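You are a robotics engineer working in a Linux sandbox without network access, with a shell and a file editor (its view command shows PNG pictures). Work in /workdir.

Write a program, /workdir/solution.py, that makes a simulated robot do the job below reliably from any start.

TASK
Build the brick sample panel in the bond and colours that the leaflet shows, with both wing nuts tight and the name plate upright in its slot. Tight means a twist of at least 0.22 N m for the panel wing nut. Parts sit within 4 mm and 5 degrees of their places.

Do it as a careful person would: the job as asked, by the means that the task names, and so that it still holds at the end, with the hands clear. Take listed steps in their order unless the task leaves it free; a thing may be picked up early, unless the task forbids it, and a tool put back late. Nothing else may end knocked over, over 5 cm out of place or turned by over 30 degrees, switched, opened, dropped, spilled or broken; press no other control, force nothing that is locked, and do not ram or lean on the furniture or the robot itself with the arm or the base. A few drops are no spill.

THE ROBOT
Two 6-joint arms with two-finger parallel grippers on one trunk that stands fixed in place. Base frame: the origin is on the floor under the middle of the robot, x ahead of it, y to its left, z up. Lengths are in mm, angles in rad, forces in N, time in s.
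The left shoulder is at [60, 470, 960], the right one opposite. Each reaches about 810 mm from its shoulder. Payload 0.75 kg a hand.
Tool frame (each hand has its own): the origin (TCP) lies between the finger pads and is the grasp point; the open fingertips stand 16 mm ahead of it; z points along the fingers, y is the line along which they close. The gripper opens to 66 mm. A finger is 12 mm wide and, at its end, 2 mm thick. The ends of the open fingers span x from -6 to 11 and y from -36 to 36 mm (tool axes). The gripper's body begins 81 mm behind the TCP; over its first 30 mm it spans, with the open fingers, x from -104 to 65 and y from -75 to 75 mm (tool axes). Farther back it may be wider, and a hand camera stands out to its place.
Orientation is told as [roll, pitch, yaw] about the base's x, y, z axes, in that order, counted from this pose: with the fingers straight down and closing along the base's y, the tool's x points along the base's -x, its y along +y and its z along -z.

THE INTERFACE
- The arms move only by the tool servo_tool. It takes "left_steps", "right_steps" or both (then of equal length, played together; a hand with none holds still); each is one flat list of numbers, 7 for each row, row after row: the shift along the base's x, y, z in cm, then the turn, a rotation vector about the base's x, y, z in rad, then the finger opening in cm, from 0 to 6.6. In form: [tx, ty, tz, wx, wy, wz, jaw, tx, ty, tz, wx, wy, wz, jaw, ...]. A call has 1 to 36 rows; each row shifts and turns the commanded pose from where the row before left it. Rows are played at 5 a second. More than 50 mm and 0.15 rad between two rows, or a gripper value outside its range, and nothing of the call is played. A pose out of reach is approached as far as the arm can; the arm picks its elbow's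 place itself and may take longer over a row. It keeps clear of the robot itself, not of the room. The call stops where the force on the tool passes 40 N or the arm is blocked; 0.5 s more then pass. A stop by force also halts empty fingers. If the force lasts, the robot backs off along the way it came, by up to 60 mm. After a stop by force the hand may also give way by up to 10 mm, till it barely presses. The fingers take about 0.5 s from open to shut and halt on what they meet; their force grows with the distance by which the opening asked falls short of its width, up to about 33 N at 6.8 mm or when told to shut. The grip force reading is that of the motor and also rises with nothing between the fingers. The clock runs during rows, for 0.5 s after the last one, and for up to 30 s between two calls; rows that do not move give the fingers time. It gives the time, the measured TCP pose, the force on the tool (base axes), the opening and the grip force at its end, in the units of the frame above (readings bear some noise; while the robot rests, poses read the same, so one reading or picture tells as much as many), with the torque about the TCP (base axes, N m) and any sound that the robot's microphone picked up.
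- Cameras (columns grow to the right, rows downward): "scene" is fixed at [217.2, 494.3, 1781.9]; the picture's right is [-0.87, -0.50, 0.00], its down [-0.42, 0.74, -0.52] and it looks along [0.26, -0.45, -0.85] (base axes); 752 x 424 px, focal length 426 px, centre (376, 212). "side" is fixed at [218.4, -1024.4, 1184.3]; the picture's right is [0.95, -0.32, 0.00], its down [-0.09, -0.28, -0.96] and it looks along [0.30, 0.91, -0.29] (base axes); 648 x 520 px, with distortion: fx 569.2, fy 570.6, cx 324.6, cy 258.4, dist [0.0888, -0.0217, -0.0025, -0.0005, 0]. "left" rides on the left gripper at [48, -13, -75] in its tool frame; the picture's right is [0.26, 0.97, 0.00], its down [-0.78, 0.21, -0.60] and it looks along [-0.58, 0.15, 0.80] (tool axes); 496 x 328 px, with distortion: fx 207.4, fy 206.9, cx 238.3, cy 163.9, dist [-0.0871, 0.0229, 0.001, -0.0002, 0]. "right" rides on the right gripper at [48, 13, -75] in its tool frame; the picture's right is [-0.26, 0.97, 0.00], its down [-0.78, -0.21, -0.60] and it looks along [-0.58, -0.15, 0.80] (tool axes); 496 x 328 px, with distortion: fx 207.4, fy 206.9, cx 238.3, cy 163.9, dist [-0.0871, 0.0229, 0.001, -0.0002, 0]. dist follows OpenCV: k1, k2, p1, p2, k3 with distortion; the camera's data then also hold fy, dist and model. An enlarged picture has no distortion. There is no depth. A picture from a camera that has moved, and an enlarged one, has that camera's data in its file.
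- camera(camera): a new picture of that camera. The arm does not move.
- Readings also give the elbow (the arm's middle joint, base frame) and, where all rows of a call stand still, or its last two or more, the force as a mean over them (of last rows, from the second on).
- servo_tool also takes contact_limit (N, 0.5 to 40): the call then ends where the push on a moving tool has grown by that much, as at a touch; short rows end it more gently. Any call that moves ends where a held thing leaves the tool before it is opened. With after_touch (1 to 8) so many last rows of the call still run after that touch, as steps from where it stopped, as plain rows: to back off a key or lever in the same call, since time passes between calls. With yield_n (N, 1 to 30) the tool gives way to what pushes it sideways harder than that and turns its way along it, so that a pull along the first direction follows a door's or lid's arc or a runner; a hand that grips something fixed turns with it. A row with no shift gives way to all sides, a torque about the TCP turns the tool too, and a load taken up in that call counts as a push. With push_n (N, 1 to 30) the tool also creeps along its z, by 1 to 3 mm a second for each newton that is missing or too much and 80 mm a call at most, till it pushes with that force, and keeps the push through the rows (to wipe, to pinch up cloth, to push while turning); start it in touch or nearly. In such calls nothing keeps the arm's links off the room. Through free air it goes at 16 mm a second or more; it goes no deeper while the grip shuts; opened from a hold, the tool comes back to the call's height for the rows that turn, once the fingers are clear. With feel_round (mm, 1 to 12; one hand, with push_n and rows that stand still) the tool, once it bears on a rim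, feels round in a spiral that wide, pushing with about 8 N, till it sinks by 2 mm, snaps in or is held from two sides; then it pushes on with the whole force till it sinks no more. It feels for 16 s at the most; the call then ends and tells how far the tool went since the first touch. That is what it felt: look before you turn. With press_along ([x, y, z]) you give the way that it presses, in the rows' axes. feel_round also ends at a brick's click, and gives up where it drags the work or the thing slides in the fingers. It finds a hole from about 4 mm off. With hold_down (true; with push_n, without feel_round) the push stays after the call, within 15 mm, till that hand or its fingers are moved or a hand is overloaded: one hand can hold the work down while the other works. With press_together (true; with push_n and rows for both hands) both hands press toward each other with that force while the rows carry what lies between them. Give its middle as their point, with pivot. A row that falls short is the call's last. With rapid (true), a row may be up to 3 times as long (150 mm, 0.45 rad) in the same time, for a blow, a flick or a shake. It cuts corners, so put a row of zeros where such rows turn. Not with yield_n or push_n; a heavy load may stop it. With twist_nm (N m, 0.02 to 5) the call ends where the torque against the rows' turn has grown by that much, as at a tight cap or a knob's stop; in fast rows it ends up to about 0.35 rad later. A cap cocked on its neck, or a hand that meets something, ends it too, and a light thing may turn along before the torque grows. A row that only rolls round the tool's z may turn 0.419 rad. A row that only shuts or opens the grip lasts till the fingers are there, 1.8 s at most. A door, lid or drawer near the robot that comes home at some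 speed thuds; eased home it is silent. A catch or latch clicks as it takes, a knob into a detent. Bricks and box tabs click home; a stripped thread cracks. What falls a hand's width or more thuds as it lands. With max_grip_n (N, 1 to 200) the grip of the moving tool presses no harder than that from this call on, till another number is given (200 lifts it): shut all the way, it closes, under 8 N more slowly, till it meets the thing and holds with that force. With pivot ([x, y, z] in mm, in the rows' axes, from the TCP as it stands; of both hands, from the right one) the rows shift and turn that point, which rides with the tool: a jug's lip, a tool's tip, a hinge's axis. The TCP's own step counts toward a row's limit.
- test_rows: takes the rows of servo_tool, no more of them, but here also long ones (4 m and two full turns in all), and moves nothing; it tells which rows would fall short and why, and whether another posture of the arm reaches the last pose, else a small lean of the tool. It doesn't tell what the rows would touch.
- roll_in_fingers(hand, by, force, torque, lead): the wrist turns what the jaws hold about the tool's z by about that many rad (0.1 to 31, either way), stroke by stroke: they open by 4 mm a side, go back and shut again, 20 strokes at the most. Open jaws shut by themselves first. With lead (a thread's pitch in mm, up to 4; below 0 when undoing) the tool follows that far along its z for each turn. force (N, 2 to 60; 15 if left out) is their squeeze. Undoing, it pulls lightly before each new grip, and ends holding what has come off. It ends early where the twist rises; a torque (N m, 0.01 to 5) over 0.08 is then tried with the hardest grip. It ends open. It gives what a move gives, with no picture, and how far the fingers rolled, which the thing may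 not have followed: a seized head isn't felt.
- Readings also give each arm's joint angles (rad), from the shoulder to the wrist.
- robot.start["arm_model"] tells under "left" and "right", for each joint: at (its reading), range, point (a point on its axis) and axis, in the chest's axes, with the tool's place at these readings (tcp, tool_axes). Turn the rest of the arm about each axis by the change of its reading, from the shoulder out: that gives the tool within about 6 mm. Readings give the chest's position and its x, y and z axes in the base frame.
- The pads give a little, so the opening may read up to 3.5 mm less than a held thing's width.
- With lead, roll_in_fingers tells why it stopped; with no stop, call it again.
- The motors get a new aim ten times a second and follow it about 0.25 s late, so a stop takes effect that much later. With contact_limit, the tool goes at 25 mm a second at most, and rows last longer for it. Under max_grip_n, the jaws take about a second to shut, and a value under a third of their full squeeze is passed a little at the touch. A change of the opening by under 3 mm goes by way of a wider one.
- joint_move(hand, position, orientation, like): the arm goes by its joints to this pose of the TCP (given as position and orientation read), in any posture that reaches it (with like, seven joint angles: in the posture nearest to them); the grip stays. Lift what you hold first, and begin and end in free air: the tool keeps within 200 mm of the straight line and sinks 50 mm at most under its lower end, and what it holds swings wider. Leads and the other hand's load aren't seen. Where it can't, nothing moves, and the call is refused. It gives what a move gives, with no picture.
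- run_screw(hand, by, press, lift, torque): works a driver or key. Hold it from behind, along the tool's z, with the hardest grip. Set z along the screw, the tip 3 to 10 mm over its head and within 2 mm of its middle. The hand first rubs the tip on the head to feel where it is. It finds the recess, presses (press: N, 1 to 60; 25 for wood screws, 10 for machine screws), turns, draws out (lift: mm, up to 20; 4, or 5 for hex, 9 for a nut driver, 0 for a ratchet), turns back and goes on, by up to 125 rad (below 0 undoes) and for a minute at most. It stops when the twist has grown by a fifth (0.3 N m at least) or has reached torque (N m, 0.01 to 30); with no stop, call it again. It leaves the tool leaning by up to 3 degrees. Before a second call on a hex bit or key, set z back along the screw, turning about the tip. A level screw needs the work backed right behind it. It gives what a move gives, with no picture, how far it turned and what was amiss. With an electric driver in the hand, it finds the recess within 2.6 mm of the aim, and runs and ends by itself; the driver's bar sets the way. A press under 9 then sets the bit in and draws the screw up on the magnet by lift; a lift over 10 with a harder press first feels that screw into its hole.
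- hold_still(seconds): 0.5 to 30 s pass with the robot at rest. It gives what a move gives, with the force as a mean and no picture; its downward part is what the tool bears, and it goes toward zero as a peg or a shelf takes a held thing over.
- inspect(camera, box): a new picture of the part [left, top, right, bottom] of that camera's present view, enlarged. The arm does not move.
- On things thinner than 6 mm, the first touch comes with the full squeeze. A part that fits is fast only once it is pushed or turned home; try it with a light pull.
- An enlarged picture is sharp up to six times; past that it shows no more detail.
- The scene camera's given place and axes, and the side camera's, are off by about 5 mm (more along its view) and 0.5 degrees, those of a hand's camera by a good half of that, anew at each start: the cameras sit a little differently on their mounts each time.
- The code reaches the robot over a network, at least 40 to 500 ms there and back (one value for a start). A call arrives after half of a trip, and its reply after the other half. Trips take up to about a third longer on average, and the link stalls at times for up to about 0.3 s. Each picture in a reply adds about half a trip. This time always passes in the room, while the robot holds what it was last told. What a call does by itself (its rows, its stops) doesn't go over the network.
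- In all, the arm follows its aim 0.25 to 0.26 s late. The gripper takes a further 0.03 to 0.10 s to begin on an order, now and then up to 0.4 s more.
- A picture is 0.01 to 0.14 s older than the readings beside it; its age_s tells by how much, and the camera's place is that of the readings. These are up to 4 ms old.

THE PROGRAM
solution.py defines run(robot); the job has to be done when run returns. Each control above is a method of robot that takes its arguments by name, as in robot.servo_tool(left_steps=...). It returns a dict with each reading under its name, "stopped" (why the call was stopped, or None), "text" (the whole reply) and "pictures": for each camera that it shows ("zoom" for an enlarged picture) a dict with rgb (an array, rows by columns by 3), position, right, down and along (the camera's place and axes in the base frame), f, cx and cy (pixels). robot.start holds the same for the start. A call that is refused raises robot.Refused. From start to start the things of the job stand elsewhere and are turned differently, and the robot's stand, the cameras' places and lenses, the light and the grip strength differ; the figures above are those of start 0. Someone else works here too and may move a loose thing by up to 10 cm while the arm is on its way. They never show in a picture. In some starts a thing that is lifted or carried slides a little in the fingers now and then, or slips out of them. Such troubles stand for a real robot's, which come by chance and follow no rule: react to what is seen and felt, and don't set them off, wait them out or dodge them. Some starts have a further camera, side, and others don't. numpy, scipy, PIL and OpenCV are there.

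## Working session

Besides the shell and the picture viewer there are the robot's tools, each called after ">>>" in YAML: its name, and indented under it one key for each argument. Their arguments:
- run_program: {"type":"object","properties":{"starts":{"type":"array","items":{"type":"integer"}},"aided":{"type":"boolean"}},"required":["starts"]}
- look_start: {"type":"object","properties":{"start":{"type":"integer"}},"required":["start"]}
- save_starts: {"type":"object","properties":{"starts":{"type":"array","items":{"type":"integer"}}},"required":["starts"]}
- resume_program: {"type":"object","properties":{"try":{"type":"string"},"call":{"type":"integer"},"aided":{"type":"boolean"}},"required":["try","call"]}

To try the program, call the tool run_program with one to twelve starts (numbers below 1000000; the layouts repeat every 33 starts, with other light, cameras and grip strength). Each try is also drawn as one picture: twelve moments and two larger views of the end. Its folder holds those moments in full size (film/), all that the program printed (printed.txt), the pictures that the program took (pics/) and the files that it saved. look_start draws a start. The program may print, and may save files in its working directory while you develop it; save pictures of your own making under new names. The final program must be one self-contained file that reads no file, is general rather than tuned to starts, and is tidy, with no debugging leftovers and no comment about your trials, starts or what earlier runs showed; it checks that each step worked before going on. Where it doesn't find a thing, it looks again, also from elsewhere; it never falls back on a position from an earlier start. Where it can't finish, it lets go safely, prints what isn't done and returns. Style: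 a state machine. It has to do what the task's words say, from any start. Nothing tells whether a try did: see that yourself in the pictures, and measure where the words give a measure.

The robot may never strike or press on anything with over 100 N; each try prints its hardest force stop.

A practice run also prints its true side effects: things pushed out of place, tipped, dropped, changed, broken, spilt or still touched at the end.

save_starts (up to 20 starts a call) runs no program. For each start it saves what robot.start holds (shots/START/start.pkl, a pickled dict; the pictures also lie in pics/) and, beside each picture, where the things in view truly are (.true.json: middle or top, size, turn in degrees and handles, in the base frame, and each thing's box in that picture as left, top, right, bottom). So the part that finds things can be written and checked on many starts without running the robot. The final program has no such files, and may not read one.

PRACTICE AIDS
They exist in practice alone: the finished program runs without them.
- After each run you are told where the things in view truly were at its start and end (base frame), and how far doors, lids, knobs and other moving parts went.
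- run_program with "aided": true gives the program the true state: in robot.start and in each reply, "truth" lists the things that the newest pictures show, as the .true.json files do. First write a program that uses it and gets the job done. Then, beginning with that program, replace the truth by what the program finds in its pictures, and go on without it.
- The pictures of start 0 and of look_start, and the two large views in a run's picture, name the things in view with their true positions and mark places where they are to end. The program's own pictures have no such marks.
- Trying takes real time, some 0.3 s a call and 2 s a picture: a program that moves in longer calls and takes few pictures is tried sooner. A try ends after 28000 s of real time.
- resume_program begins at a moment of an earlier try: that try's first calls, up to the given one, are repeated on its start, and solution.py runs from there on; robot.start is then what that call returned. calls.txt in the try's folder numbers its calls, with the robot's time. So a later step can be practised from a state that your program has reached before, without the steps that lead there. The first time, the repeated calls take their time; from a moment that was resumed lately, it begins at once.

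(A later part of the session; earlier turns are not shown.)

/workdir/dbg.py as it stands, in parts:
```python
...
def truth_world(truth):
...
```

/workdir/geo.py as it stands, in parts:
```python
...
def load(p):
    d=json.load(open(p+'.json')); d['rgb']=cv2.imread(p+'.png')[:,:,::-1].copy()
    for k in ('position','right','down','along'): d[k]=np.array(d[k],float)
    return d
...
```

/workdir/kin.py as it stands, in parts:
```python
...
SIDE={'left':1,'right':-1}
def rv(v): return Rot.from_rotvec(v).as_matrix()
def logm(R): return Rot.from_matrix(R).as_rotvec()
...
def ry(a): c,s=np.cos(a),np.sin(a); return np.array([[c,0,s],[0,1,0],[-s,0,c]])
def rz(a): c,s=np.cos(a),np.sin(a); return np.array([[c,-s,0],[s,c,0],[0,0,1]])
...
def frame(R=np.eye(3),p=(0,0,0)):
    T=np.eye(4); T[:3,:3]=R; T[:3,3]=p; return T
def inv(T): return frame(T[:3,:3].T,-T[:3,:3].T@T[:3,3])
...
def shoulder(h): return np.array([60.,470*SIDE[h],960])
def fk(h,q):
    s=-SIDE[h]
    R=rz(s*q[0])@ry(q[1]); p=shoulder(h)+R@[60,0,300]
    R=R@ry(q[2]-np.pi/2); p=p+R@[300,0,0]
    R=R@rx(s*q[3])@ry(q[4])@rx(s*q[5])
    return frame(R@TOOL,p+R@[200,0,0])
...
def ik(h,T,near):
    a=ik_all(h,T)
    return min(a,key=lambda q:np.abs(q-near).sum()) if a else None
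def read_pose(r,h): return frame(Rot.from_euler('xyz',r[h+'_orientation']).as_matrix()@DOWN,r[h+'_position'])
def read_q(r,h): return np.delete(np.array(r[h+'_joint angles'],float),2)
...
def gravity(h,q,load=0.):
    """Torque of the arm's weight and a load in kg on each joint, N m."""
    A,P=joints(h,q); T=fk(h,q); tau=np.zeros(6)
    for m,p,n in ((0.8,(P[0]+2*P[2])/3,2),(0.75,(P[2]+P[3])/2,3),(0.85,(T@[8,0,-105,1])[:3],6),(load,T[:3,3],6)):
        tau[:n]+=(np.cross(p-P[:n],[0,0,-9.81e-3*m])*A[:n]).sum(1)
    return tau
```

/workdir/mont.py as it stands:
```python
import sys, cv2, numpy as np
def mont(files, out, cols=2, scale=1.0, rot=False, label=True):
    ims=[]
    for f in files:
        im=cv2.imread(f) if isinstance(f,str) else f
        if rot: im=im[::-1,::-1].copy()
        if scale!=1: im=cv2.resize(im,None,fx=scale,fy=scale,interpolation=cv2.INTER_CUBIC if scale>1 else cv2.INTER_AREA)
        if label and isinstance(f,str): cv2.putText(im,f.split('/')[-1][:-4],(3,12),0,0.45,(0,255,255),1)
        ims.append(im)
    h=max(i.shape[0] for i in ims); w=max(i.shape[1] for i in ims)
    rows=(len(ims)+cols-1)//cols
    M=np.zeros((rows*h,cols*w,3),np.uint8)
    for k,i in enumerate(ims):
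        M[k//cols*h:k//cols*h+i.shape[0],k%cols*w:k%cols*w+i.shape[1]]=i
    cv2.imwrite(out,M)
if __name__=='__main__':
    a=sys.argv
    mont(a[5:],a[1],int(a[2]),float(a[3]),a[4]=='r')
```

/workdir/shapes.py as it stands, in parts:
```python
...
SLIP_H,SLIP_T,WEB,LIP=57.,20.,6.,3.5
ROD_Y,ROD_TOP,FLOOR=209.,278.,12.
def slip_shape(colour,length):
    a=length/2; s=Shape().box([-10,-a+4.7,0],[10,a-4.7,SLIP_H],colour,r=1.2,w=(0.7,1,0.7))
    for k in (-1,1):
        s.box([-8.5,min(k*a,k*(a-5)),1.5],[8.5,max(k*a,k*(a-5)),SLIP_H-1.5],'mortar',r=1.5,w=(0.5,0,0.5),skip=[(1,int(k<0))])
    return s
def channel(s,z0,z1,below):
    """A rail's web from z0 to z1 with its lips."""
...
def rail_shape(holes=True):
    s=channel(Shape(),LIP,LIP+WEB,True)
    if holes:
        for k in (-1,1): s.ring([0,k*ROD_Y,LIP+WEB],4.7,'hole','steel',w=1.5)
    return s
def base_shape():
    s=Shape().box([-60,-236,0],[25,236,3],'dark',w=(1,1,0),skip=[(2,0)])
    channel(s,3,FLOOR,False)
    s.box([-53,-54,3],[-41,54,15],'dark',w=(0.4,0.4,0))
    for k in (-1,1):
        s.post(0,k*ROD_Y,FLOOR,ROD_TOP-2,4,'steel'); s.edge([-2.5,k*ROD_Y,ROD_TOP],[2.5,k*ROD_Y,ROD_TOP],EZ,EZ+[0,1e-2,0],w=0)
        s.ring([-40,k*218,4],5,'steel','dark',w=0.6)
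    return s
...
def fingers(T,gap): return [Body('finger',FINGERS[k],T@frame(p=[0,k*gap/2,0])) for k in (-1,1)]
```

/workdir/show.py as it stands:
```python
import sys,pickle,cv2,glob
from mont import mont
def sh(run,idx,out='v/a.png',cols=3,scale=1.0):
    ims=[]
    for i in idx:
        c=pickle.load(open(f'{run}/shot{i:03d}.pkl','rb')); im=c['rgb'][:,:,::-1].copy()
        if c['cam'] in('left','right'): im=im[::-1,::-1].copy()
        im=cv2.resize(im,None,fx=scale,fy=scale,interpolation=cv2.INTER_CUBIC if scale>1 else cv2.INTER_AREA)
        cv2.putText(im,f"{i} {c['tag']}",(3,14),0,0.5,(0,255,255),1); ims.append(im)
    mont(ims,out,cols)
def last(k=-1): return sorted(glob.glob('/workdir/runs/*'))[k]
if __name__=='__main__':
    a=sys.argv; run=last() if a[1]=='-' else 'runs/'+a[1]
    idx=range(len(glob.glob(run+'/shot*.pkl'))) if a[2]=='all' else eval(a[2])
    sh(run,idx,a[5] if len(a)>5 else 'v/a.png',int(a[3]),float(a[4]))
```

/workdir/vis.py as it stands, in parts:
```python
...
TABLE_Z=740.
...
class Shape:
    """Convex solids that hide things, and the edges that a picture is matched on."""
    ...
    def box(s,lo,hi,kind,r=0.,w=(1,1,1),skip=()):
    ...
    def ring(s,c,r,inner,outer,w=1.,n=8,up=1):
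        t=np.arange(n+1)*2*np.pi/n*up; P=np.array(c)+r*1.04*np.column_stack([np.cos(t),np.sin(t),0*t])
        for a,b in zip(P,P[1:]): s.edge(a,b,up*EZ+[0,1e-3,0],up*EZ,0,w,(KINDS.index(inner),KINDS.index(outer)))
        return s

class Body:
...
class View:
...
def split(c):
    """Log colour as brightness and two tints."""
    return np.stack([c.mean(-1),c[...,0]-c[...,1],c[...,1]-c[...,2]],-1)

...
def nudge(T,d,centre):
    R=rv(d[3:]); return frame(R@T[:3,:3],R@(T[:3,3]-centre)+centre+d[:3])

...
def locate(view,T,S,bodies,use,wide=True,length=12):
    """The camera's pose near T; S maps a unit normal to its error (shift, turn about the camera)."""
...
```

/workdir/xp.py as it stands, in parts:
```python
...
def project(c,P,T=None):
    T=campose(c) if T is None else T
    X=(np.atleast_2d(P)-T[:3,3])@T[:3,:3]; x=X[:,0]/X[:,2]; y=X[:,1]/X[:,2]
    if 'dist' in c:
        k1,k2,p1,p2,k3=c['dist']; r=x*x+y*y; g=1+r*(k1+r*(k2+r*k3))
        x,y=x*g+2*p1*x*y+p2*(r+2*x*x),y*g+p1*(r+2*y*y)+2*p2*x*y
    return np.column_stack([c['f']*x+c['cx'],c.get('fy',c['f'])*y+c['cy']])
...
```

View /workdir/v/a.png

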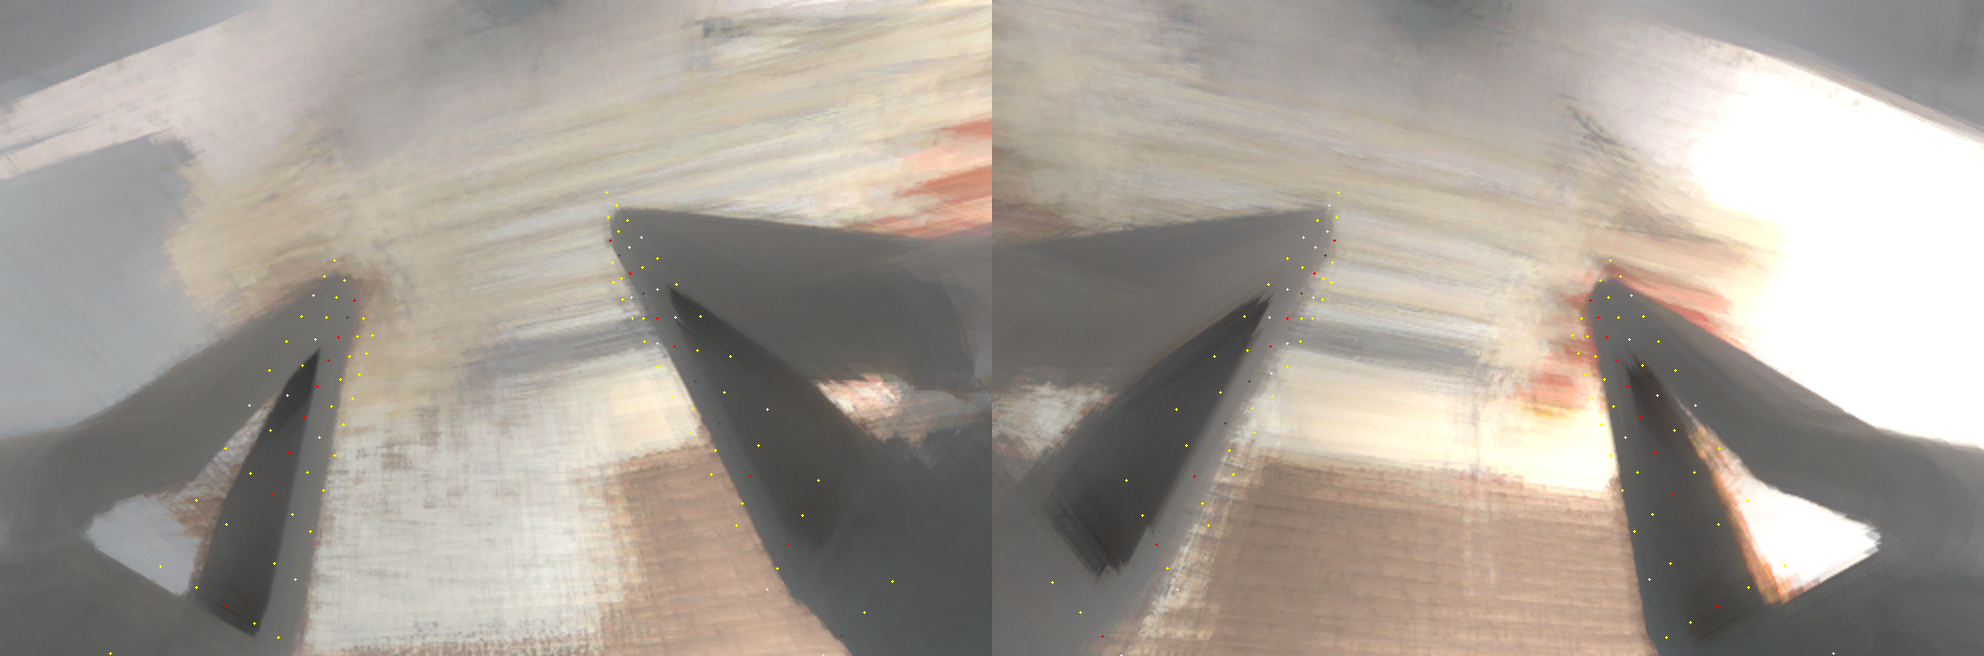

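```bash
cd /workdir; python3 - <<'EOF'
import re
s=open('shapes.py').read()
s=s.replace("ROD_Y,ROD_TOP,FLOOR=209.,278.,12.","ROD_Y,ROD_TOP,FLOOR=208.4,280.,14.")
s=s.replace("Shape().box([-60,-236,0],[25,236,3],'dark'","Shape().box([-60.5,-239.5,0],[29,239.5,5.5],'dark'").replace("channel(s,3,FLOOR,False)","channel(s,5.5,FLOOR,False)")
s=s.replace("s.box([-53,-54,3],[-41,54,15],'dark',w=(0.4,0.4,0))","s.box([-53,-55,5],[-39,55,17],'dark',w=(0,0,0))").replace("s.ring([-40,k*218,4],5,","s.ring([-40.5,k*220,7],5,")
s=s.replace("-a+4.7,0],[10,a-4.7","-a+4.5,0],[10,a-4.5").replace("s.box([-8.5,min(k*a,k*(a-5)),1.5],[8.5,max(k*a,k*(a-5)),SLIP_H-1.5]","s.box([-8.8,min(k*a,k*(a-5)),1],[8.8,max(k*a,k*(a-5)),SLIP_H-1]").replace("4.7,'hole'","4.5,'hole'")
open('shapes.py','w').write(s)
EOF
cat > arm.py <<'EOF'
from shapes import *
from xp import mount
import pickle,time
DEG=np.pi/180
PRIOR=np.r_[np.array([1.1,0.7,0.9,2.5,1.6,3.5])*DEG,[2.5]*3,[0.25*DEG]*3,[4,4,1.5],np.array([.1,.1,.2])*DEG,
            np.array([.03,.08,.3,.4,.4])*DEG,[0.25*DEG]*3,np.array([.07,.09,.11,.2,.2,.25])*DEG]
LOCAL=slice(26,32)
def twist(A,B): return np.r_[B[:3,3]-A[:3,3],logm(B[:3,:3]@A[:3,:3].T)]
def between(A,B,step,turn):
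    d=twist(A,B); n=int(max(1,np.ceil(np.linalg.norm(d[:3])/step),np.ceil(np.linalg.norm(d[3:])/turn)))
    return [nudge(A,d*t,A[:3,3]) for t in np.arange(1,n+1)/n]
def shifted(T,d): return frame(T[:3,:3],T[:3,3]+d)
class Unreachable(Exception): pass
class Link:
    def __init__(s,robot):
        s.robot=robot; s.r=robot.start; s.n=0; s.f=open('log.txt','w'); s.t0=time.time(); s.k=0; s.truth=robot.start.get('truth'); s.rec=[]
    def log(s,*a): print(f'#{s.n} {s.r["time"]:.0f}s',*a,file=s.f,flush=True)
    def call(s,name,**k):
        r=getattr(s.robot,name)(**k); s.n+=1
        if 'left_position' in r: s.r=r
        if r.get('truth'): s.truth=r['truth']
        extra=[l for l in r['text'].split('\n') if not l.startswith(('time','left_','right_','chest','pictures','truth','left joints','right joints')) and 'an f, cx' not in l]
        if extra: s.log('TEXT',extra)
        return r
    def keep(s,pic,**k):
        d=dict(pic,r={a:b for a,b in s.r.items() if a not in('pictures','text','arm_model')},truth=s.truth,**k)
        pickle.dump(d,open(f'shot{s.k:03d}.pkl','wb')); s.k+=1; return s.k-1
class Hand:
    def __init__(s,link,name,world):
        s.link,s.name,s.world=link,name,world; s.side=SIDE[name]
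        s.x=np.zeros(len(PRIOR)); s.P=np.diag(PRIOR**2); s.load=0.; s.held=None
        s.cmd=read_pose(link.r,name); s.jaw=66.; s.seen_at=s.q; s.bias=np.zeros(6); s.lens=View(link.robot.start['pictures'][name])
    def reading(s,key): return s.link.r[s.name+'_'+key]
    @property
    def q(s): return read_q(s.link.r,s.name)
    @property
    def gap(s): return s.reading('finger_gap')
    @property
    def T(s): return s.true(s.q)
    def true(s,q,x=None,g=None):
        x=s.x if x is None else x; g=gravity(s.name,q,s.load) if g is None else g
        dq=x[:6]+x[LOCAL]+np.r_[0,x[18:23]*(g[1:]-[7.5,3.8,0,0,0])]+np.r_[0,0,0,x[23:26]*np.tanh(g[3:]/0.05)]
        return nudge(fk(s.name,q+dq),x[12:18],np.array([600,0,TABLE_Z]))
    def mount(s,x=None):
        x=s.x if x is None else x; return mount(s.name)@frame(rv(x[9:12]),x[6:9])
    def solve(s,T,near):
        """Joint readings at which the tool is truly at T."""
        q=near; A=T
        for _ in range(4):
            A=fk(s.name,q)@inv(s.true(q))@T; n=ik(s.name,A,q)
            if n is None:
                w=A[:3,3]-200*A[:3,2]-shoulder(s.name); n=ik(s.name,shifted(A,w*(min(1,598/np.linalg.norm(w))-1)),q)
                if n is None: raise Unreachable(s.name)
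            done=np.abs(n-q).max()<2e-3; q=n
            if done: break
        if np.linalg.norm(s.true(q)[:3,3]-T[:3,3])>2: raise Unreachable(s.name)
        return q
    def rows(s,qs,jaws):
        rows=[]; A=s.cmd
        for q,j in zip(qs,jaws):
            B=fk(s.name,q); d=twist(A,B); n=int(max(1,np.ceil(np.linalg.norm(d[:3])/49),np.ceil(np.linalg.norm(d[3:])/0.148)))
            rows+=[[float(v) for v in np.r_[d[:3]/10/n,d[3:]/n,j/10]]]*n; A=B
        return rows,A
    def play(s,qs,jaw=None,**k):
        jaws=np.broadcast_to(s.jaw if jaw is None else jaw,len(qs)); rows,end=s.rows(qs,jaws); s.jaw=jaws[-1]; q0=s.q
        for i in range(0,len(rows),36):
            r=s.link.call('servo_tool',**{s.name+'_steps':sum(rows[i:i+36],[])},**k)
            if r['stopped']: break
        s.cmd=end; now=read_pose(r,s.name); d=twist(now,end)
        s.link.rec.append((s.name,q0,qs[-1],s.q,s.reading('force'),s.reading('wrist_torque'),s.load,len(rows),r['stopped']))
        if r['stopped'] or np.linalg.norm(d[:3])>35 or np.linalg.norm(d[3:])>0.15:
            s.link.log('RESYNC',s.name,r['stopped'],d.round(2)); s.cmd=now
        return r['stopped']
    def path(s,targets,step,turn):
        q=s.q; A=s.T; qs=[]
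        for B in targets:
            for T in between(A,B,step,turn):
                n=s.solve(T,q); k=int(np.ceil(np.abs(n-q).max()/0.2+1e-9)); qs+=[q+(n-q)*t for t in np.arange(1,k+1)/k]; q=n
            A=B
        return qs
    def move(s,*targets,step=40,turn=0.13,**k):
        return s.play([q+s.bias for q in s.path(targets,step,turn)],**k)
    def swing(s,T,step=45,**k):
        a=s.q; b=s.solve(T,a); n=1
        while np.abs(b-a).max()/n>0.16 or np.linalg.norm(twist(fk(s.name,a),fk(s.name,b))[:3])/n>step: n+=1
        return s.play([a+(b-a)*t+s.bias for t in np.arange(1,n+1)/n],**k)
    def settle(s,T,tol=0.8,tries=3):
        for _ in range(tries):
            if np.linalg.norm(s.T[:3,3]-T[:3,3])<tol: break
            q=s.q; s.play([ik(s.name,s.cmd,q)+s.solve(T,q)-q])
    def grip(s,jaw,rows=1,**k):
        s.jaw=jaw; return s.link.call('servo_tool',**{s.name+'_steps':[0,0,0,0,0,0,jaw/10]*rows},**k)['stopped']
    def picture(s,at=None,zoom=1):
        if zoom==1: return s.link.call('camera',camera=s.name)['pictures'][s.name]
        v=s.lens; half=np.array([v.w,v.h])/zoom/2; c=np.clip(v.project(s.T@s.mount(),at),half,[v.w,v.h]-half)
        return s.link.call('inspect',camera=s.name,box=[int(a) for a in np.r_[c-half,c+half]])['pictures']['zoom']
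    def bodies(s,T):
        out=list(s.world)+fingers(T,s.gap)
        if s.held is not None: out.append(Body(s.held[0].name,s.held[0].shape,T@s.held[1]))
        return out
    def look(s,pic=None,tag='',use=None,update=True):
        pic=s.picture() if pic is None else pic; v=View(pic); q=s.q
        keep=np.exp(-np.abs(q-s.seen_at).max()/0.3); s.seen_at=q; F=np.ones(len(s.x)); F[LOCAL]=keep
        s.x=s.x*F; s.P=s.P*F*F[:,None]; s.P[LOCAL,LOCAL]+=np.diag(PRIOR[LOCAL]**2*(1-keep*keep)+(0.04*DEG)**2)
        g=gravity(s.name,q,s.load); cam=lambda x: s.true(q,x,g)@s.mount(x); T0=cam(s.x)
        H=np.column_stack([twist(T0,cam(s.x+e*0.01))/0.01 for e in np.diag(PRIOR)])/PRIOR; Sg=H@s.P@H.T; L=np.linalg.cholesky(Sg)
        B=s.bodies(s.T); use=[i for i,b in enumerate(s.world) if use is None or b in use]
        T,C,quality,n=locate(v,T0,L,B,use,wide=np.sqrt(np.trace(Sg[3:,3:]))*v.f[0]>2.5)
        if np.abs(twist(T0,T)[3:]).max()>0.02 and C is not None:
            T2,C2,q2,n2=locate(v,T,L*0.4,s.bodies(T@inv(s.mount())),use)
            if q2>quality and C2 is not None: T,quality,n=T2,q2,n2
        before=s.T
        if C is not None and quality>0.25 and update:
            K=s.P@H.T@np.linalg.inv(Sg); s.x=s.x+K@twist(T0,T); s.P=s.P-K@(Sg-C)@K.T
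        k=s.link.keep(pic,cam=s.name,tag=tag,T=T,T0=T0,x=s.x,bodies=s.bodies(s.T),load=s.load); d=twist(before,s.T)
        s.link.log('look',k,s.name,tag,round(quality,2),n,'d',d[:3].round(1),(d[3:]/DEG).round(2))
        return v,quality
    def state(s,tag=''):
        s.link.log(tag,s.name,s.T[:3,3].round(1),'q',s.q.round(2),'F',s.reading('force'),'M',s.reading('wrist_torque'),'gap',s.gap,s.reading('gripper_force'))
EOF
cat > dev.py <<'EOF'
from arm import *
from dbg import truth_world
from xp import tilt
np.set_printoptions(precision=2,suppress=True,linewidth=200)
def begin(robot):
    link=Link(robot); W=truth_world(robot.start['truth']); H={h:Hand(link,h,W) for h in SIDE}
    for h in H.values(): h.look(robot.start['pictures'][h.name])
    return link,W,H['left'],H['right']
def lean(yaw,alpha,cam):
    """tool closing along the body's x (body turned by yaw), leaning alpha toward the robot, camera on the body's cam*y side"""
    return rz(yaw)@ry(-alpha)@np.column_stack([[0,cam,0],[cam,0,0],[0,0,-1]])
def yaw_of(T): return np.arctan2(-T[0,1],T[1,1])
def snap(link,cam,P,z,tag=''):
    v=View(link.robot.start['pictures'][cam]); half=np.array([v.w,v.h])/z/2; c=np.clip(v.project(v.told,P),half,[v.w,v.h]-half)
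    pic=link.call('inspect',camera=cam,box=[int(a) for a in np.r_[c-half,c+half]])['pictures']['zoom']; link.log('snap',link.keep(pic,cam=cam,tag=tag),tag)
def near_truth(link,p,name=None):
    c=[t for t in link.truth if name is None or name in t['name']]
    if not c: return None
    t=min(c,key=lambda t:np.linalg.norm(np.array(t['centre'])-p)); return t['name'],t['centre'],t['yaw'],t['tilt']
def save(link,**k): pickle.dump(dict(rec=link.rec,**k),open('rec.pkl','wb'))
EOF
cat > solution.py <<'EOF'
import sys; sys.path.insert(0,'/workdir')
from dev import *
def run(robot):
    link,W,L,R=begin(robot)
    try: test(link,W,L,R)
    finally: save(link)
def test(link,W,L,R):
    h=R; b=min([b for b in W if b.name=='slip' and b.T[1,3]<0],key=lambda b:b.T[0,3]); cam=1
    h.swing(frame(lean(0,0,cam),[420,-380,960])); h.look()
    h.swing(frame(lean(0,0.5,cam),[400,-400,900])); h.look()
    for al in (25,35,45,52):
        a=al*DEG; d=20*np.tan(a)+6; gap=20*np.cos(a)+d*np.sin(a)
        tip=np.array([-10,0,57-d])+gap/2*np.array([np.cos(a),0,np.sin(a)])
        G=lambda: b.T@frame(lean(0,a,cam),tip-16*np.array([np.sin(a),0,-np.cos(a)]))
        h.move(G()@frame(p=[0,0,-45]),jaw=gap+20); h.look()
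        h.move(G(),step=15); h.settle(G()); h.look(); h.settle(G()); h.state('at')
        h.grip(0,max_grip_n=200); h.grip(0); h.state(f'grip {al} want {gap:.1f}'); snap(link,'side',b.T[:3,3]+[0,0,60],4,f'grip {al}'); link.log(near_truth(link,b.T[:3,3]))
        h.move(shifted(G(),[0,0,25]),step=8); h.state('lift'); snap(link,'side',b.T[:3,3]+[0,0,60],4,'lift'); link.log(near_truth(link,b.T[:3,3]))
        link.call('hold_still',seconds=5); h.state('hold'); snap(link,'side',b.T[:3,3]+[0,0,60],4,'hold'); link.log(near_truth(link,b.T[:3,3]))
        h.move(G(),step=8); h.grip(gap+20); h.move(G()@frame(p=[0,0,-45]),step=15)
        snap(link,'side',b.T[:3,3]+[0,0,60],4,'after'); t=near_truth(link,b.T[:3,3]); link.log(t)
        if t[3]>3: break
        b.T=frame(rz((t[2]+90)*DEG),t[1][:2]+[740])
EOF
```

```text
(no output)
```

>>> run_program:
  starts: [0]
  aided: true

```text
start 0: the program ran to its end; ended at 29 s after 25 calls; force stops 0; side effects: none; picture: runs/008_start0/film.png
truly, at the start (base frame, mm): brick slip middle [410.0, 321.0, 768.0], turned -96.0 degrees; brick slip middle [454.0, -444.0, 768.0], turned -91.0 degrees; joint rail middle [402.0, -55.0, 746.0], turned -94.0 degrees; half brick slip middle [565.0, 264.0, 768.0], turned -80.0 degrees; brick slip middle [391.0, -412.0, 768.0], turned -91.0 degrees; half brick slip middle [745.0, 181.0, 768.0], turned -124.0 degrees; joint rail middle [460.0, -60.0, 746.0], turned -90.0 degrees; brick slip middle [509.0, 304.0, 768.0], turned -94.0 degrees; brick slip middle [508.0, -458.0, 768.0], turned -85.0 degrees; joint rail middle [508.0, -60.0, 746.0], turned -90.0 degrees; half brick slip middle [566.0, -327.0, 768.0], turned -87.0 degrees; brick slip middle [461.0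, 323.0, 768.0], turned -93.0 degrees; half brick slip middle [626.0, -386.0, 768.0], turned -85.0 degrees; joint rail middle [568.0, -29.0, 746.0], turned -91.0 degrees; name plate middle [690.0, 275.0, 768.0], turned -90.0 degrees; panel wing nut middle [590.0, -514.0, 751.0], turned -119.0 degrees
truly, at the end (base frame, mm): brick slip middle [410.0, 321.0, 768.0], turned -96.0 degrees; brick slip middle [454.0, -444.0, 768.0], turned -91.0 degrees; joint rail middle [402.0, -55.0, 746.0], turned -94.0 degrees; half brick slip middle [565.0, 264.0, 768.0], turned -80.0 degrees; brick slip middle [372.0, -414.0, 750.0], turned -91.0 degrees; half brick slip middle [745.0, 181.0, 768.0], turned -124.0 degrees; joint rail middle [460.0, -60.0, 746.0], turned -90.0 degrees; brick slip middle [509.0, 304.0, 768.0], turned -94.0 degrees; brick slip middle [508.0, -458.0, 768.0], turned -85.0 degrees; joint rail middle [508.0, -60.0, 746.0], turned -90.0 degrees; half brick slip middle [566.0, -327.0, 768.0], turned -87.0 degrees; brick slip middle [461.0, 323.0, 768.0], turned -93.0 degrees; half brick slip middle [626.0, -386.0, 768.0], turned -85.0 degrees; joint rail middle [568.0, -29.0, 746.0], turned -91.0 degrees; name plate middle [690.0, 275.0, 768.0], turned -90.0 degrees; panel wing nut middle [590.0, -514.0, 751.0], turned -119.0 degrees
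```

```bash
cd /workdir; cat > lg <<'EOF'
#!/bin/bash
d=$(ls -d /workdir/runs/* | tail -${2:-1} | head -1); echo $d; grep -vE "${1:-^$}" $d/log.txt | cut -c1-${3:-210}
EOF
chmod +x lg; ./lg snap; python3 - <<'EOF'
from show import *
r=last(); idx=[i for i,f in enumerate(sorted(glob.glob(r+'/shot*.pkl'))) if pickle.load(open(f,'rb'))['cam']=='side']
sh(r,idx,'v/a.png',4,0.6)
EOF
```

```text
/workdir/runs/008_start0
#0 0s look 0 left  0.57 300 d [-1.4  2.5  1.9] [-1.36  2.56 -4.56]
#0 0s look 1 right  0.55 377 d [-1.6  2.   1.1] [ 1.84 -0.35 -2.17]
#2 4s TEXT ['taken']
#2 4s look 2 right  0.52 165 d [-1.8 -2.3 -1.6] [ 0.03  0.45 -0.22]
#4 6s TEXT ['taken']
#4 6s look 3 right  0.52 192 d [-0.1  1.2  0.1] [-0.1  0.1  0.1]
#6 8s TEXT ['taken']
#6 8s look 4 right  0.55 135 d [-0.2 -0.1 -0. ] [ 0.12 -0.   -0.1 ]
#11 12s TEXT ['taken']
#11 12s look 5 right  0.49 148 d [-0.3 -0.1 -1. ] [-0.05  0.11 -0.01]
#14 15s at right [ 386.3 -410.7  801.7] q [ 0.26  0.16  2.47 -0.99  0.16  2.73] F [1.4, 0.3, -1.3] M [-0.05, 0.01, 0.01] gap 45.2 0.1
#16 17s grip 25 want 24.6 right [ 386.9 -410.8  802.5] q [ 0.26  0.16  2.47 -1.    0.16  2.75] F [-0.2, 0.5, -0.1] M [0.1, 0.17, -0.05] gap 22.0 32.7
#17 17s ('brick slip', [395.0, -412.0, 769.0], -91.0, 2)
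#18 19s lift right [ 378.6 -414.1  819.1] q [ 0.26  0.09  2.48 -0.66  0.24  2.41] F [3.3, -0.9, -8.0] M [0.07, -0.02, 0.08] gap 19.8 32.5
#19 19s ('brick slip', [392.0, -416.0, 784.0], -91.0, 16)
#20 24s hold right [ 378.8 -414.2  820.2] q [ 0.26  0.08  2.48 -0.65  0.24  2.41] F [2.2, 0.1, -6.5] M [0.03, -0.01, 0.06] gap 19.8 32.9
#21 24s ('brick slip', [392.0, -416.0, 784.0], -91.0, 16)
#25 28s ('brick slip', [372.0, -414.0, 750.0], -91.0, 90)
```

View /workdir/v/a.png

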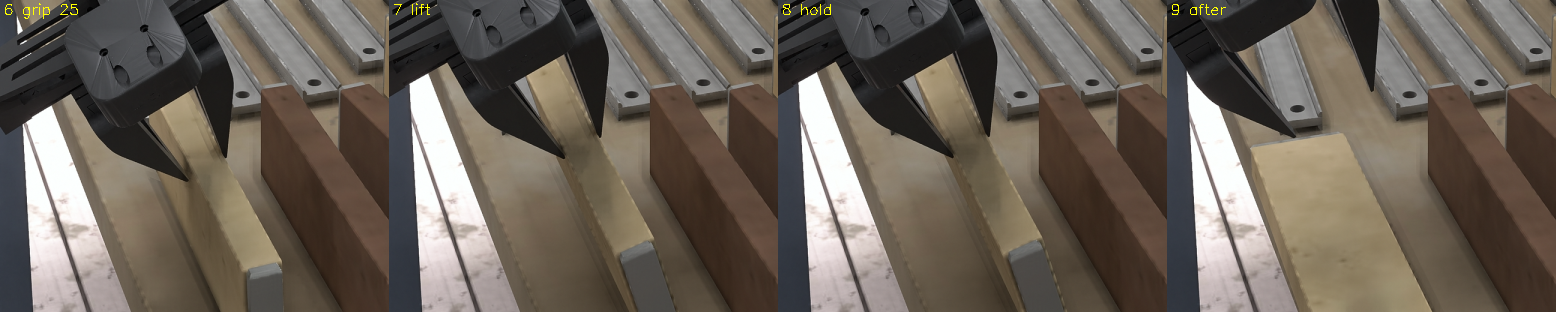

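```bash
cd /workdir && ls && wc -l *.py && cat kin.py && cat arm.py
```

```text
__pycache__
arm.py
ba.pkl
ba.py
dbg.py
dev.py
geo.py
kin.py
lg
mont.py
pics
runs
shapes.py
shots
show.py
solution.py
start0
t1.py
t2.py
t3.py
t4.py
v
vis.py
xp.py
  119 arm.py
   77 ba.py
   30 dbg.py
   20 dev.py
   18 geo.py
   59 kin.py
   18 mont.py
   45 shapes.py
   15 show.py
   23 solution.py
   16 t1.py
   26 t2.py
   11 t3.py
   15 t4.py
  195 vis.py
   90 xp.py
  777 total
import numpy as np
from scipy.spatial.transform import Rotation as Rot
EX,EY,EZ=np.eye(3)
DOWN=np.diag([-1.,1,-1])
SIDE={'left':1,'right':-1}
def rv(v): return Rot.from_rotvec(v).as_matrix()
def logm(R): return Rot.from_matrix(R).as_rotvec()
def rx(a): c,s=np.cos(a),np.sin(a); return np.array([[1,0,0],[0,c,-s],[0,s,c]])
def ry(a): c,s=np.cos(a),np.sin(a); return np.array([[c,0,s],[0,1,0],[-s,0,c]])
def rz(a): c,s=np.cos(a),np.sin(a); return np.array([[c,-s,0],[s,c,0],[0,0,1]])
def unit(v): v=np.asarray(v,float); return v/np.linalg.norm(v)
def frame(R=np.eye(3),p=(0,0,0)):
    T=np.eye(4); T[:3,:3]=R; T[:3,3]=p; return T
def inv(T): return frame(T[:3,:3].T,-T[:3,:3].T@T[:3,3])
def axes(z,y):
    z=unit(z); y=unit(np.array(y,float)-z*np.dot(y,z)); return np.column_stack([np.cross(y,z),y,z])
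TOOL=np.array([[0,0,1.],[0,1,0],[-1,0,0]])
def shoulder(h): return np.array([60.,470*SIDE[h],960])
def fk(h,q):
    s=-SIDE[h]
    R=rz(s*q[0])@ry(q[1]); p=shoulder(h)+R@[60,0,300]
    R=R@ry(q[2]-np.pi/2); p=p+R@[300,0,0]
    R=R@rx(s*q[3])@ry(q[4])@rx(s*q[5])
    return frame(R@TOOL,p+R@[200,0,0])
UP=np.hypot(60,300); OFF=np.arctan2(60,300)
LO=np.array([-3.054,-1.815,0.035,-3.054,-1.8326,-3.054]); HI=np.array([3.054,1.2217,3.106,3.054,2.199,3.054])
def ik_all(h,T):
    s=-SIDE[h]; w=T[:3,3]-200*T[:3,2]-shoulder(h); d=np.linalg.norm(w)
    if d>=UP+300: return []
    az=np.arctan2(w[1],w[0]); el=np.arctan2(w[2],np.hypot(w[0],w[1]))
    q1=np.pi/2-el-np.arccos((UP*UP+d*d-9e4)/(2*UP*d))-OFF
    q2=np.pi-np.arccos((UP*UP+9e4-d*d)/(600*UP))+OFF
    M=(rz(az)@ry(q1+q2-np.pi/2)).T@T[:3,:3]@TOOL.T
    out=[]
    for g in (1,-1):
        b=g*np.arccos(np.clip(M[0,0],-1,1))
        a=np.arctan2(g*M[1,0],-g*M[2,0]); c=np.arctan2(g*M[0,1],g*M[0,2])
        q=np.array([s*az,q1,q2,s*a,b,s*c])
        if (q>LO).all() and (q<HI).all(): out.append(q)
    return out
def ik(h,T,near):
    a=ik_all(h,T)
    return min(a,key=lambda q:np.abs(q-near).sum()) if a else None
def read_pose(r,h): return frame(Rot.from_euler('xyz',r[h+'_orientation']).as_matrix()@DOWN,r[h+'_position'])
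def read_q(r,h): return np.delete(np.array(r[h+'_joint angles'],float),2)
def joints(h,q):
    """Axis and a point on it for each joint."""
    s=-SIDE[h]; p0=shoulder(h); R=rz(s*q[0]); A=[s*EZ,R[:,1],R[:,1]]
    R=R@ry(q[1]); p1=p0+R@[60,0,300]; R=R@ry(q[2]-np.pi/2); p2=p1+R@[300,0,0]; A.append(s*R[:,0])
    R=R@rx(s*q[3]); A.append(R[:,1]); R=R@ry(q[4]); A.append(s*R[:,0])
    return np.array(A),np.array([p0,p0,p1,p2,p2,p2])
def jac(h,q,p):
    A,P=joints(h,q); return np.vstack([np.cross(A,p-P).T,A.T])
def gravity(h,q,load=0.):
    """Torque of the arm's weight and a load in kg on each joint, N m."""
    A,P=joints(h,q); T=fk(h,q); tau=np.zeros(6)
    for m,p,n in ((0.8,(P[0]+2*P[2])/3,2),(0.75,(P[2]+P[3])/2,3),(0.85,(T@[8,0,-105,1])[:3],6),(load,T[:3,3],6)):
        tau[:n]+=(np.cross(p-P[:n],[0,0,-9.81e-3*m])*A[:n]).sum(1)
    return tau
from shapes import *
from xp import mount
import pickle,time
DEG=np.pi/180
PRIOR=np.r_[np.array([1.1,0.7,0.9,2.5,1.6,3.5])*DEG,[2.5]*3,[0.25*DEG]*3,[4,4,1.5],np.array([.1,.1,.2])*DEG,
            np.array([.03,.08,.3,.4,.4])*DEG,[0.25*DEG]*3,np.array([.07,.09,.11,.2,.2,.25])*DEG]
LOCAL=slice(26,32)
def twist(A,B): return np.r_[B[:3,3]-A[:3,3],logm(B[:3,:3]@A[:3,:3].T)]
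def between(A,B,step,turn):
    d=twist(A,B); n=int(max(1,np.ceil(np.linalg.norm(d[:3])/step),np.ceil(np.linalg.norm(d[3:])/turn)))
    return [nudge(A,d*t,A[:3,3]) for t in np.arange(1,n+1)/n]
def shifted(T,d): return frame(T[:3,:3],T[:3,3]+d)
class Unreachable(Exception): pass
class Link:
    def __init__(s,robot):
        s.robot=robot; s.r=robot.start; s.n=0; s.f=open('log.txt','w'); s.t0=time.time(); s.k=0; s.truth=robot.start.get('truth'); s.rec=[]
    def log(s,*a): print(f'#{s.n} {s.r["time"]:.0f}s',*a,file=s.f,flush=True)
    def call(s,name,**k):
        r=getattr(s.robot,name)(**k); s.n+=1
        if 'left_position' in r: s.r=r
        if r.get('truth'): s.truth=r['truth']
        extra=[l for l in r['text'].split('\n') if not l.startswith(('time','left_','right_','chest','pictures','truth','left joints','right joints')) and 'an f, cx' not in l]
        if extra: s.log('TEXT',extra)
        return r
    def keep(s,pic,**k):
        d=dict(pic,r={a:b for a,b in s.r.items() if a not in('pictures','text','arm_model')},truth=s.truth,**k)
        pickle.dump(d,open(f'shot{s.k:03d}.pkl','wb')); s.k+=1; return s.k-1
class Hand:
    def __init__(s,link,name,world):
        s.link,s.name,s.world=link,name,world; s.side=SIDE[name]
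        s.x=np.zeros(len(PRIOR)); s.P=np.diag(PRIOR**2); s.load=0.; s.held=None
        s.cmd=read_pose(link.r,name); s.jaw=66.; s.seen_at=s.q; s.bias=np.zeros(6); s.lens=View(link.robot.start['pictures'][name])
    def reading(s,key): return s.link.r[s.name+'_'+key]
    @property
    def q(s): return read_q(s.link.r,s.name)
    @property
    def gap(s): return s.reading('finger_gap')
    @property
    def T(s): return s.true(s.q)
    def true(s,q,x=None,g=None):
        x=s.x if x is None else x; g=gravity(s.name,q,s.load) if g is None else g
        dq=x[:6]+x[LOCAL]+np.r_[0,x[18:23]*(g[1:]-[7.5,3.8,0,0,0])]+np.r_[0,0,0,x[23:26]*np.tanh(g[3:]/0.05)]
        return nudge(fk(s.name,q+dq),x[12:18],np.array([600,0,TABLE_Z]))
    def mount(s,x=None):
        x=s.x if x is None else x; return mount(s.name)@frame(rv(x[9:12]),x[6:9])
    def solve(s,T,near):
        """Joint readings at which the tool is truly at T."""
        q=near; A=T
        for _ in range(4):
            A=fk(s.name,q)@inv(s.true(q))@T; n=ik(s.name,A,q)
            if n is None:
                w=A[:3,3]-200*A[:3,2]-shoulder(s.name); n=ik(s.name,shifted(A,w*(min(1,598/np.linalg.norm(w))-1)),q)
                if n is None: raise Unreachable(s.name)
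            done=np.abs(n-q).max()<2e-3; q=n
            if done: break
        if np.linalg.norm(s.true(q)[:3,3]-T[:3,3])>2: raise Unreachable(s.name)
        return q
    def rows(s,qs,jaws):
        rows=[]; A=s.cmd
        for q,j in zip(qs,jaws):
            B=fk(s.name,q); d=twist(A,B); n=int(max(1,np.ceil(np.linalg.norm(d[:3])/49),np.ceil(np.linalg.norm(d[3:])/0.148)))
            rows+=[[float(v) for v in np.r_[d[:3]/10/n,d[3:]/n,j/10]]]*n; A=B
        return rows,A
    def play(s,qs,jaw=None,**k):
        jaws=np.broadcast_to(s.jaw if jaw is None else jaw,len(qs)); rows,end=s.rows(qs,jaws); s.jaw=jaws[-1]; q0=s.q
        for i in range(0,len(rows),36):
            r=s.link.call('servo_tool',**{s.name+'_steps':sum(rows[i:i+36],[])},**k)
            if r['stopped']: break
        s.cmd=end; now=read_pose(r,s.name); d=twist(now,end)
        s.link.rec.append((s.name,q0,qs[-1],s.q,s.reading('force'),s.reading('wrist_torque'),s.load,len(rows),r['stopped']))
        if r['stopped'] or np.linalg.norm(d[:3])>35 or np.linalg.norm(d[3:])>0.15:
            s.link.log('RESYNC',s.name,r['stopped'],d.round(2)); s.cmd=now
        return r['stopped']
    def path(s,targets,step,turn):
        q=s.q; A=s.T; qs=[]
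        for B in targets:
            for T in between(A,B,step,turn):
                n=s.solve(T,q); k=int(np.ceil(np.abs(n-q).max()/0.2+1e-9)); qs+=[q+(n-q)*t for t in np.arange(1,k+1)/k]; q=n
            A=B
        return qs
    def move(s,*targets,step=40,turn=0.13,**k):
        return s.play([q+s.bias for q in s.path(targets,step,turn)],**k)
    def swing(s,T,step=45,**k):
        a=s.q; b=s.solve(T,a); n=1
        while np.abs(b-a).max()/n>0.16 or np.linalg.norm(twist(fk(s.name,a),fk(s.name,b))[:3])/n>step: n+=1
        return s.play([a+(b-a)*t+s.bias for t in np.arange(1,n+1)/n],**k)
    def settle(s,T,tol=0.8,tries=3):
        for _ in range(tries):
            if np.linalg.norm(s.T[:3,3]-T[:3,3])<tol: break
            q=s.q; s.play([ik(s.name,s.cmd,q)+s.solve(T,q)-q])
    def grip(s,jaw,rows=1,**k):
        s.jaw=jaw; return s.link.call('servo_tool',**{s.name+'_steps':[0,0,0,0,0,0,jaw/10]*rows},**k)['stopped']
    def picture(s,at=None,zoom=1):
        if zoom==1: return s.link.call('camera',camera=s.name)['pictures'][s.name]
        v=s.lens; half=np.array([v.w,v.h])/zoom/2; c=np.clip(v.project(s.T@s.mount(),at),half,[v.w,v.h]-half)
        return s.link.call('inspect',camera=s.name,box=[int(a) for a in np.r_[c-half,c+half]])['pictures']['zoom']
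    def bodies(s,T):
        out=list(s.world)+fingers(T,s.gap)
        if s.held is not None: out.append(Body(s.held[0].name,s.held[0].shape,T@s.held[1]))
        return out
    def look(s,pic=None,tag='',use=None,update=True):
        pic=s.picture() if pic is None else pic; v=View(pic); q=s.q
        keep=np.exp(-np.abs(q-s.seen_at).max()/0.3); s.seen_at=q; F=np.ones(len(s.x)); F[LOCAL]=keep
        s.x=s.x*F; s.P=s.P*F*F[:,None]; s.P[LOCAL,LOCAL]+=np.diag(PRIOR[LOCAL]**2*(1-keep*keep)+(0.04*DEG)**2)
        g=gravity(s.name,q,s.load); cam=lambda x: s.true(q,x,g)@s.mount(x); T0=cam(s.x)
        H=np.column_stack([twist(T0,cam(s.x+e*0.01))/0.01 for e in np.diag(PRIOR)])/PRIOR; Sg=H@s.P@H.T; L=np.linalg.cholesky(Sg)
        B=s.bodies(s.T); use=[i for i,b in enumerate(s.world) if use is None or b in use]
        T,C,quality,n=locate(v,T0,L,B,use,wide=np.sqrt(np.trace(Sg[3:,3:]))*v.f[0]>2.5)
        if np.abs(twist(T0,T)[3:]).max()>0.02 and C is not None:
            T2,C2,q2,n2=locate(v,T,L*0.4,s.bodies(T@inv(s.mount())),use)
            if q2>quality and C2 is not None: T,quality,n=T2,q2,n2
        before=s.T
        if C is not None and quality>0.25 and update:
            K=s.P@H.T@np.linalg.inv(Sg); s.x=s.x+K@twist(T0,T); s.P=s.P-K@(Sg-C)@K.T
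        k=s.link.keep(pic,cam=s.name,tag=tag,T=T,T0=T0,x=s.x,bodies=s.bodies(s.T),load=s.load); d=twist(before,s.T)
        s.link.log('look',k,s.name,tag,round(quality,2),n,'d',d[:3].round(1),(d[3:]/DEG).round(2))
        return v,quality
    def state(s,tag=''):
        s.link.log(tag,s.name,s.T[:3,3].round(1),'q',s.q.round(2),'F',s.reading('force'),'M',s.reading('wrist_torque'),'gap',s.gap,s.reading('gripper_force'))
```

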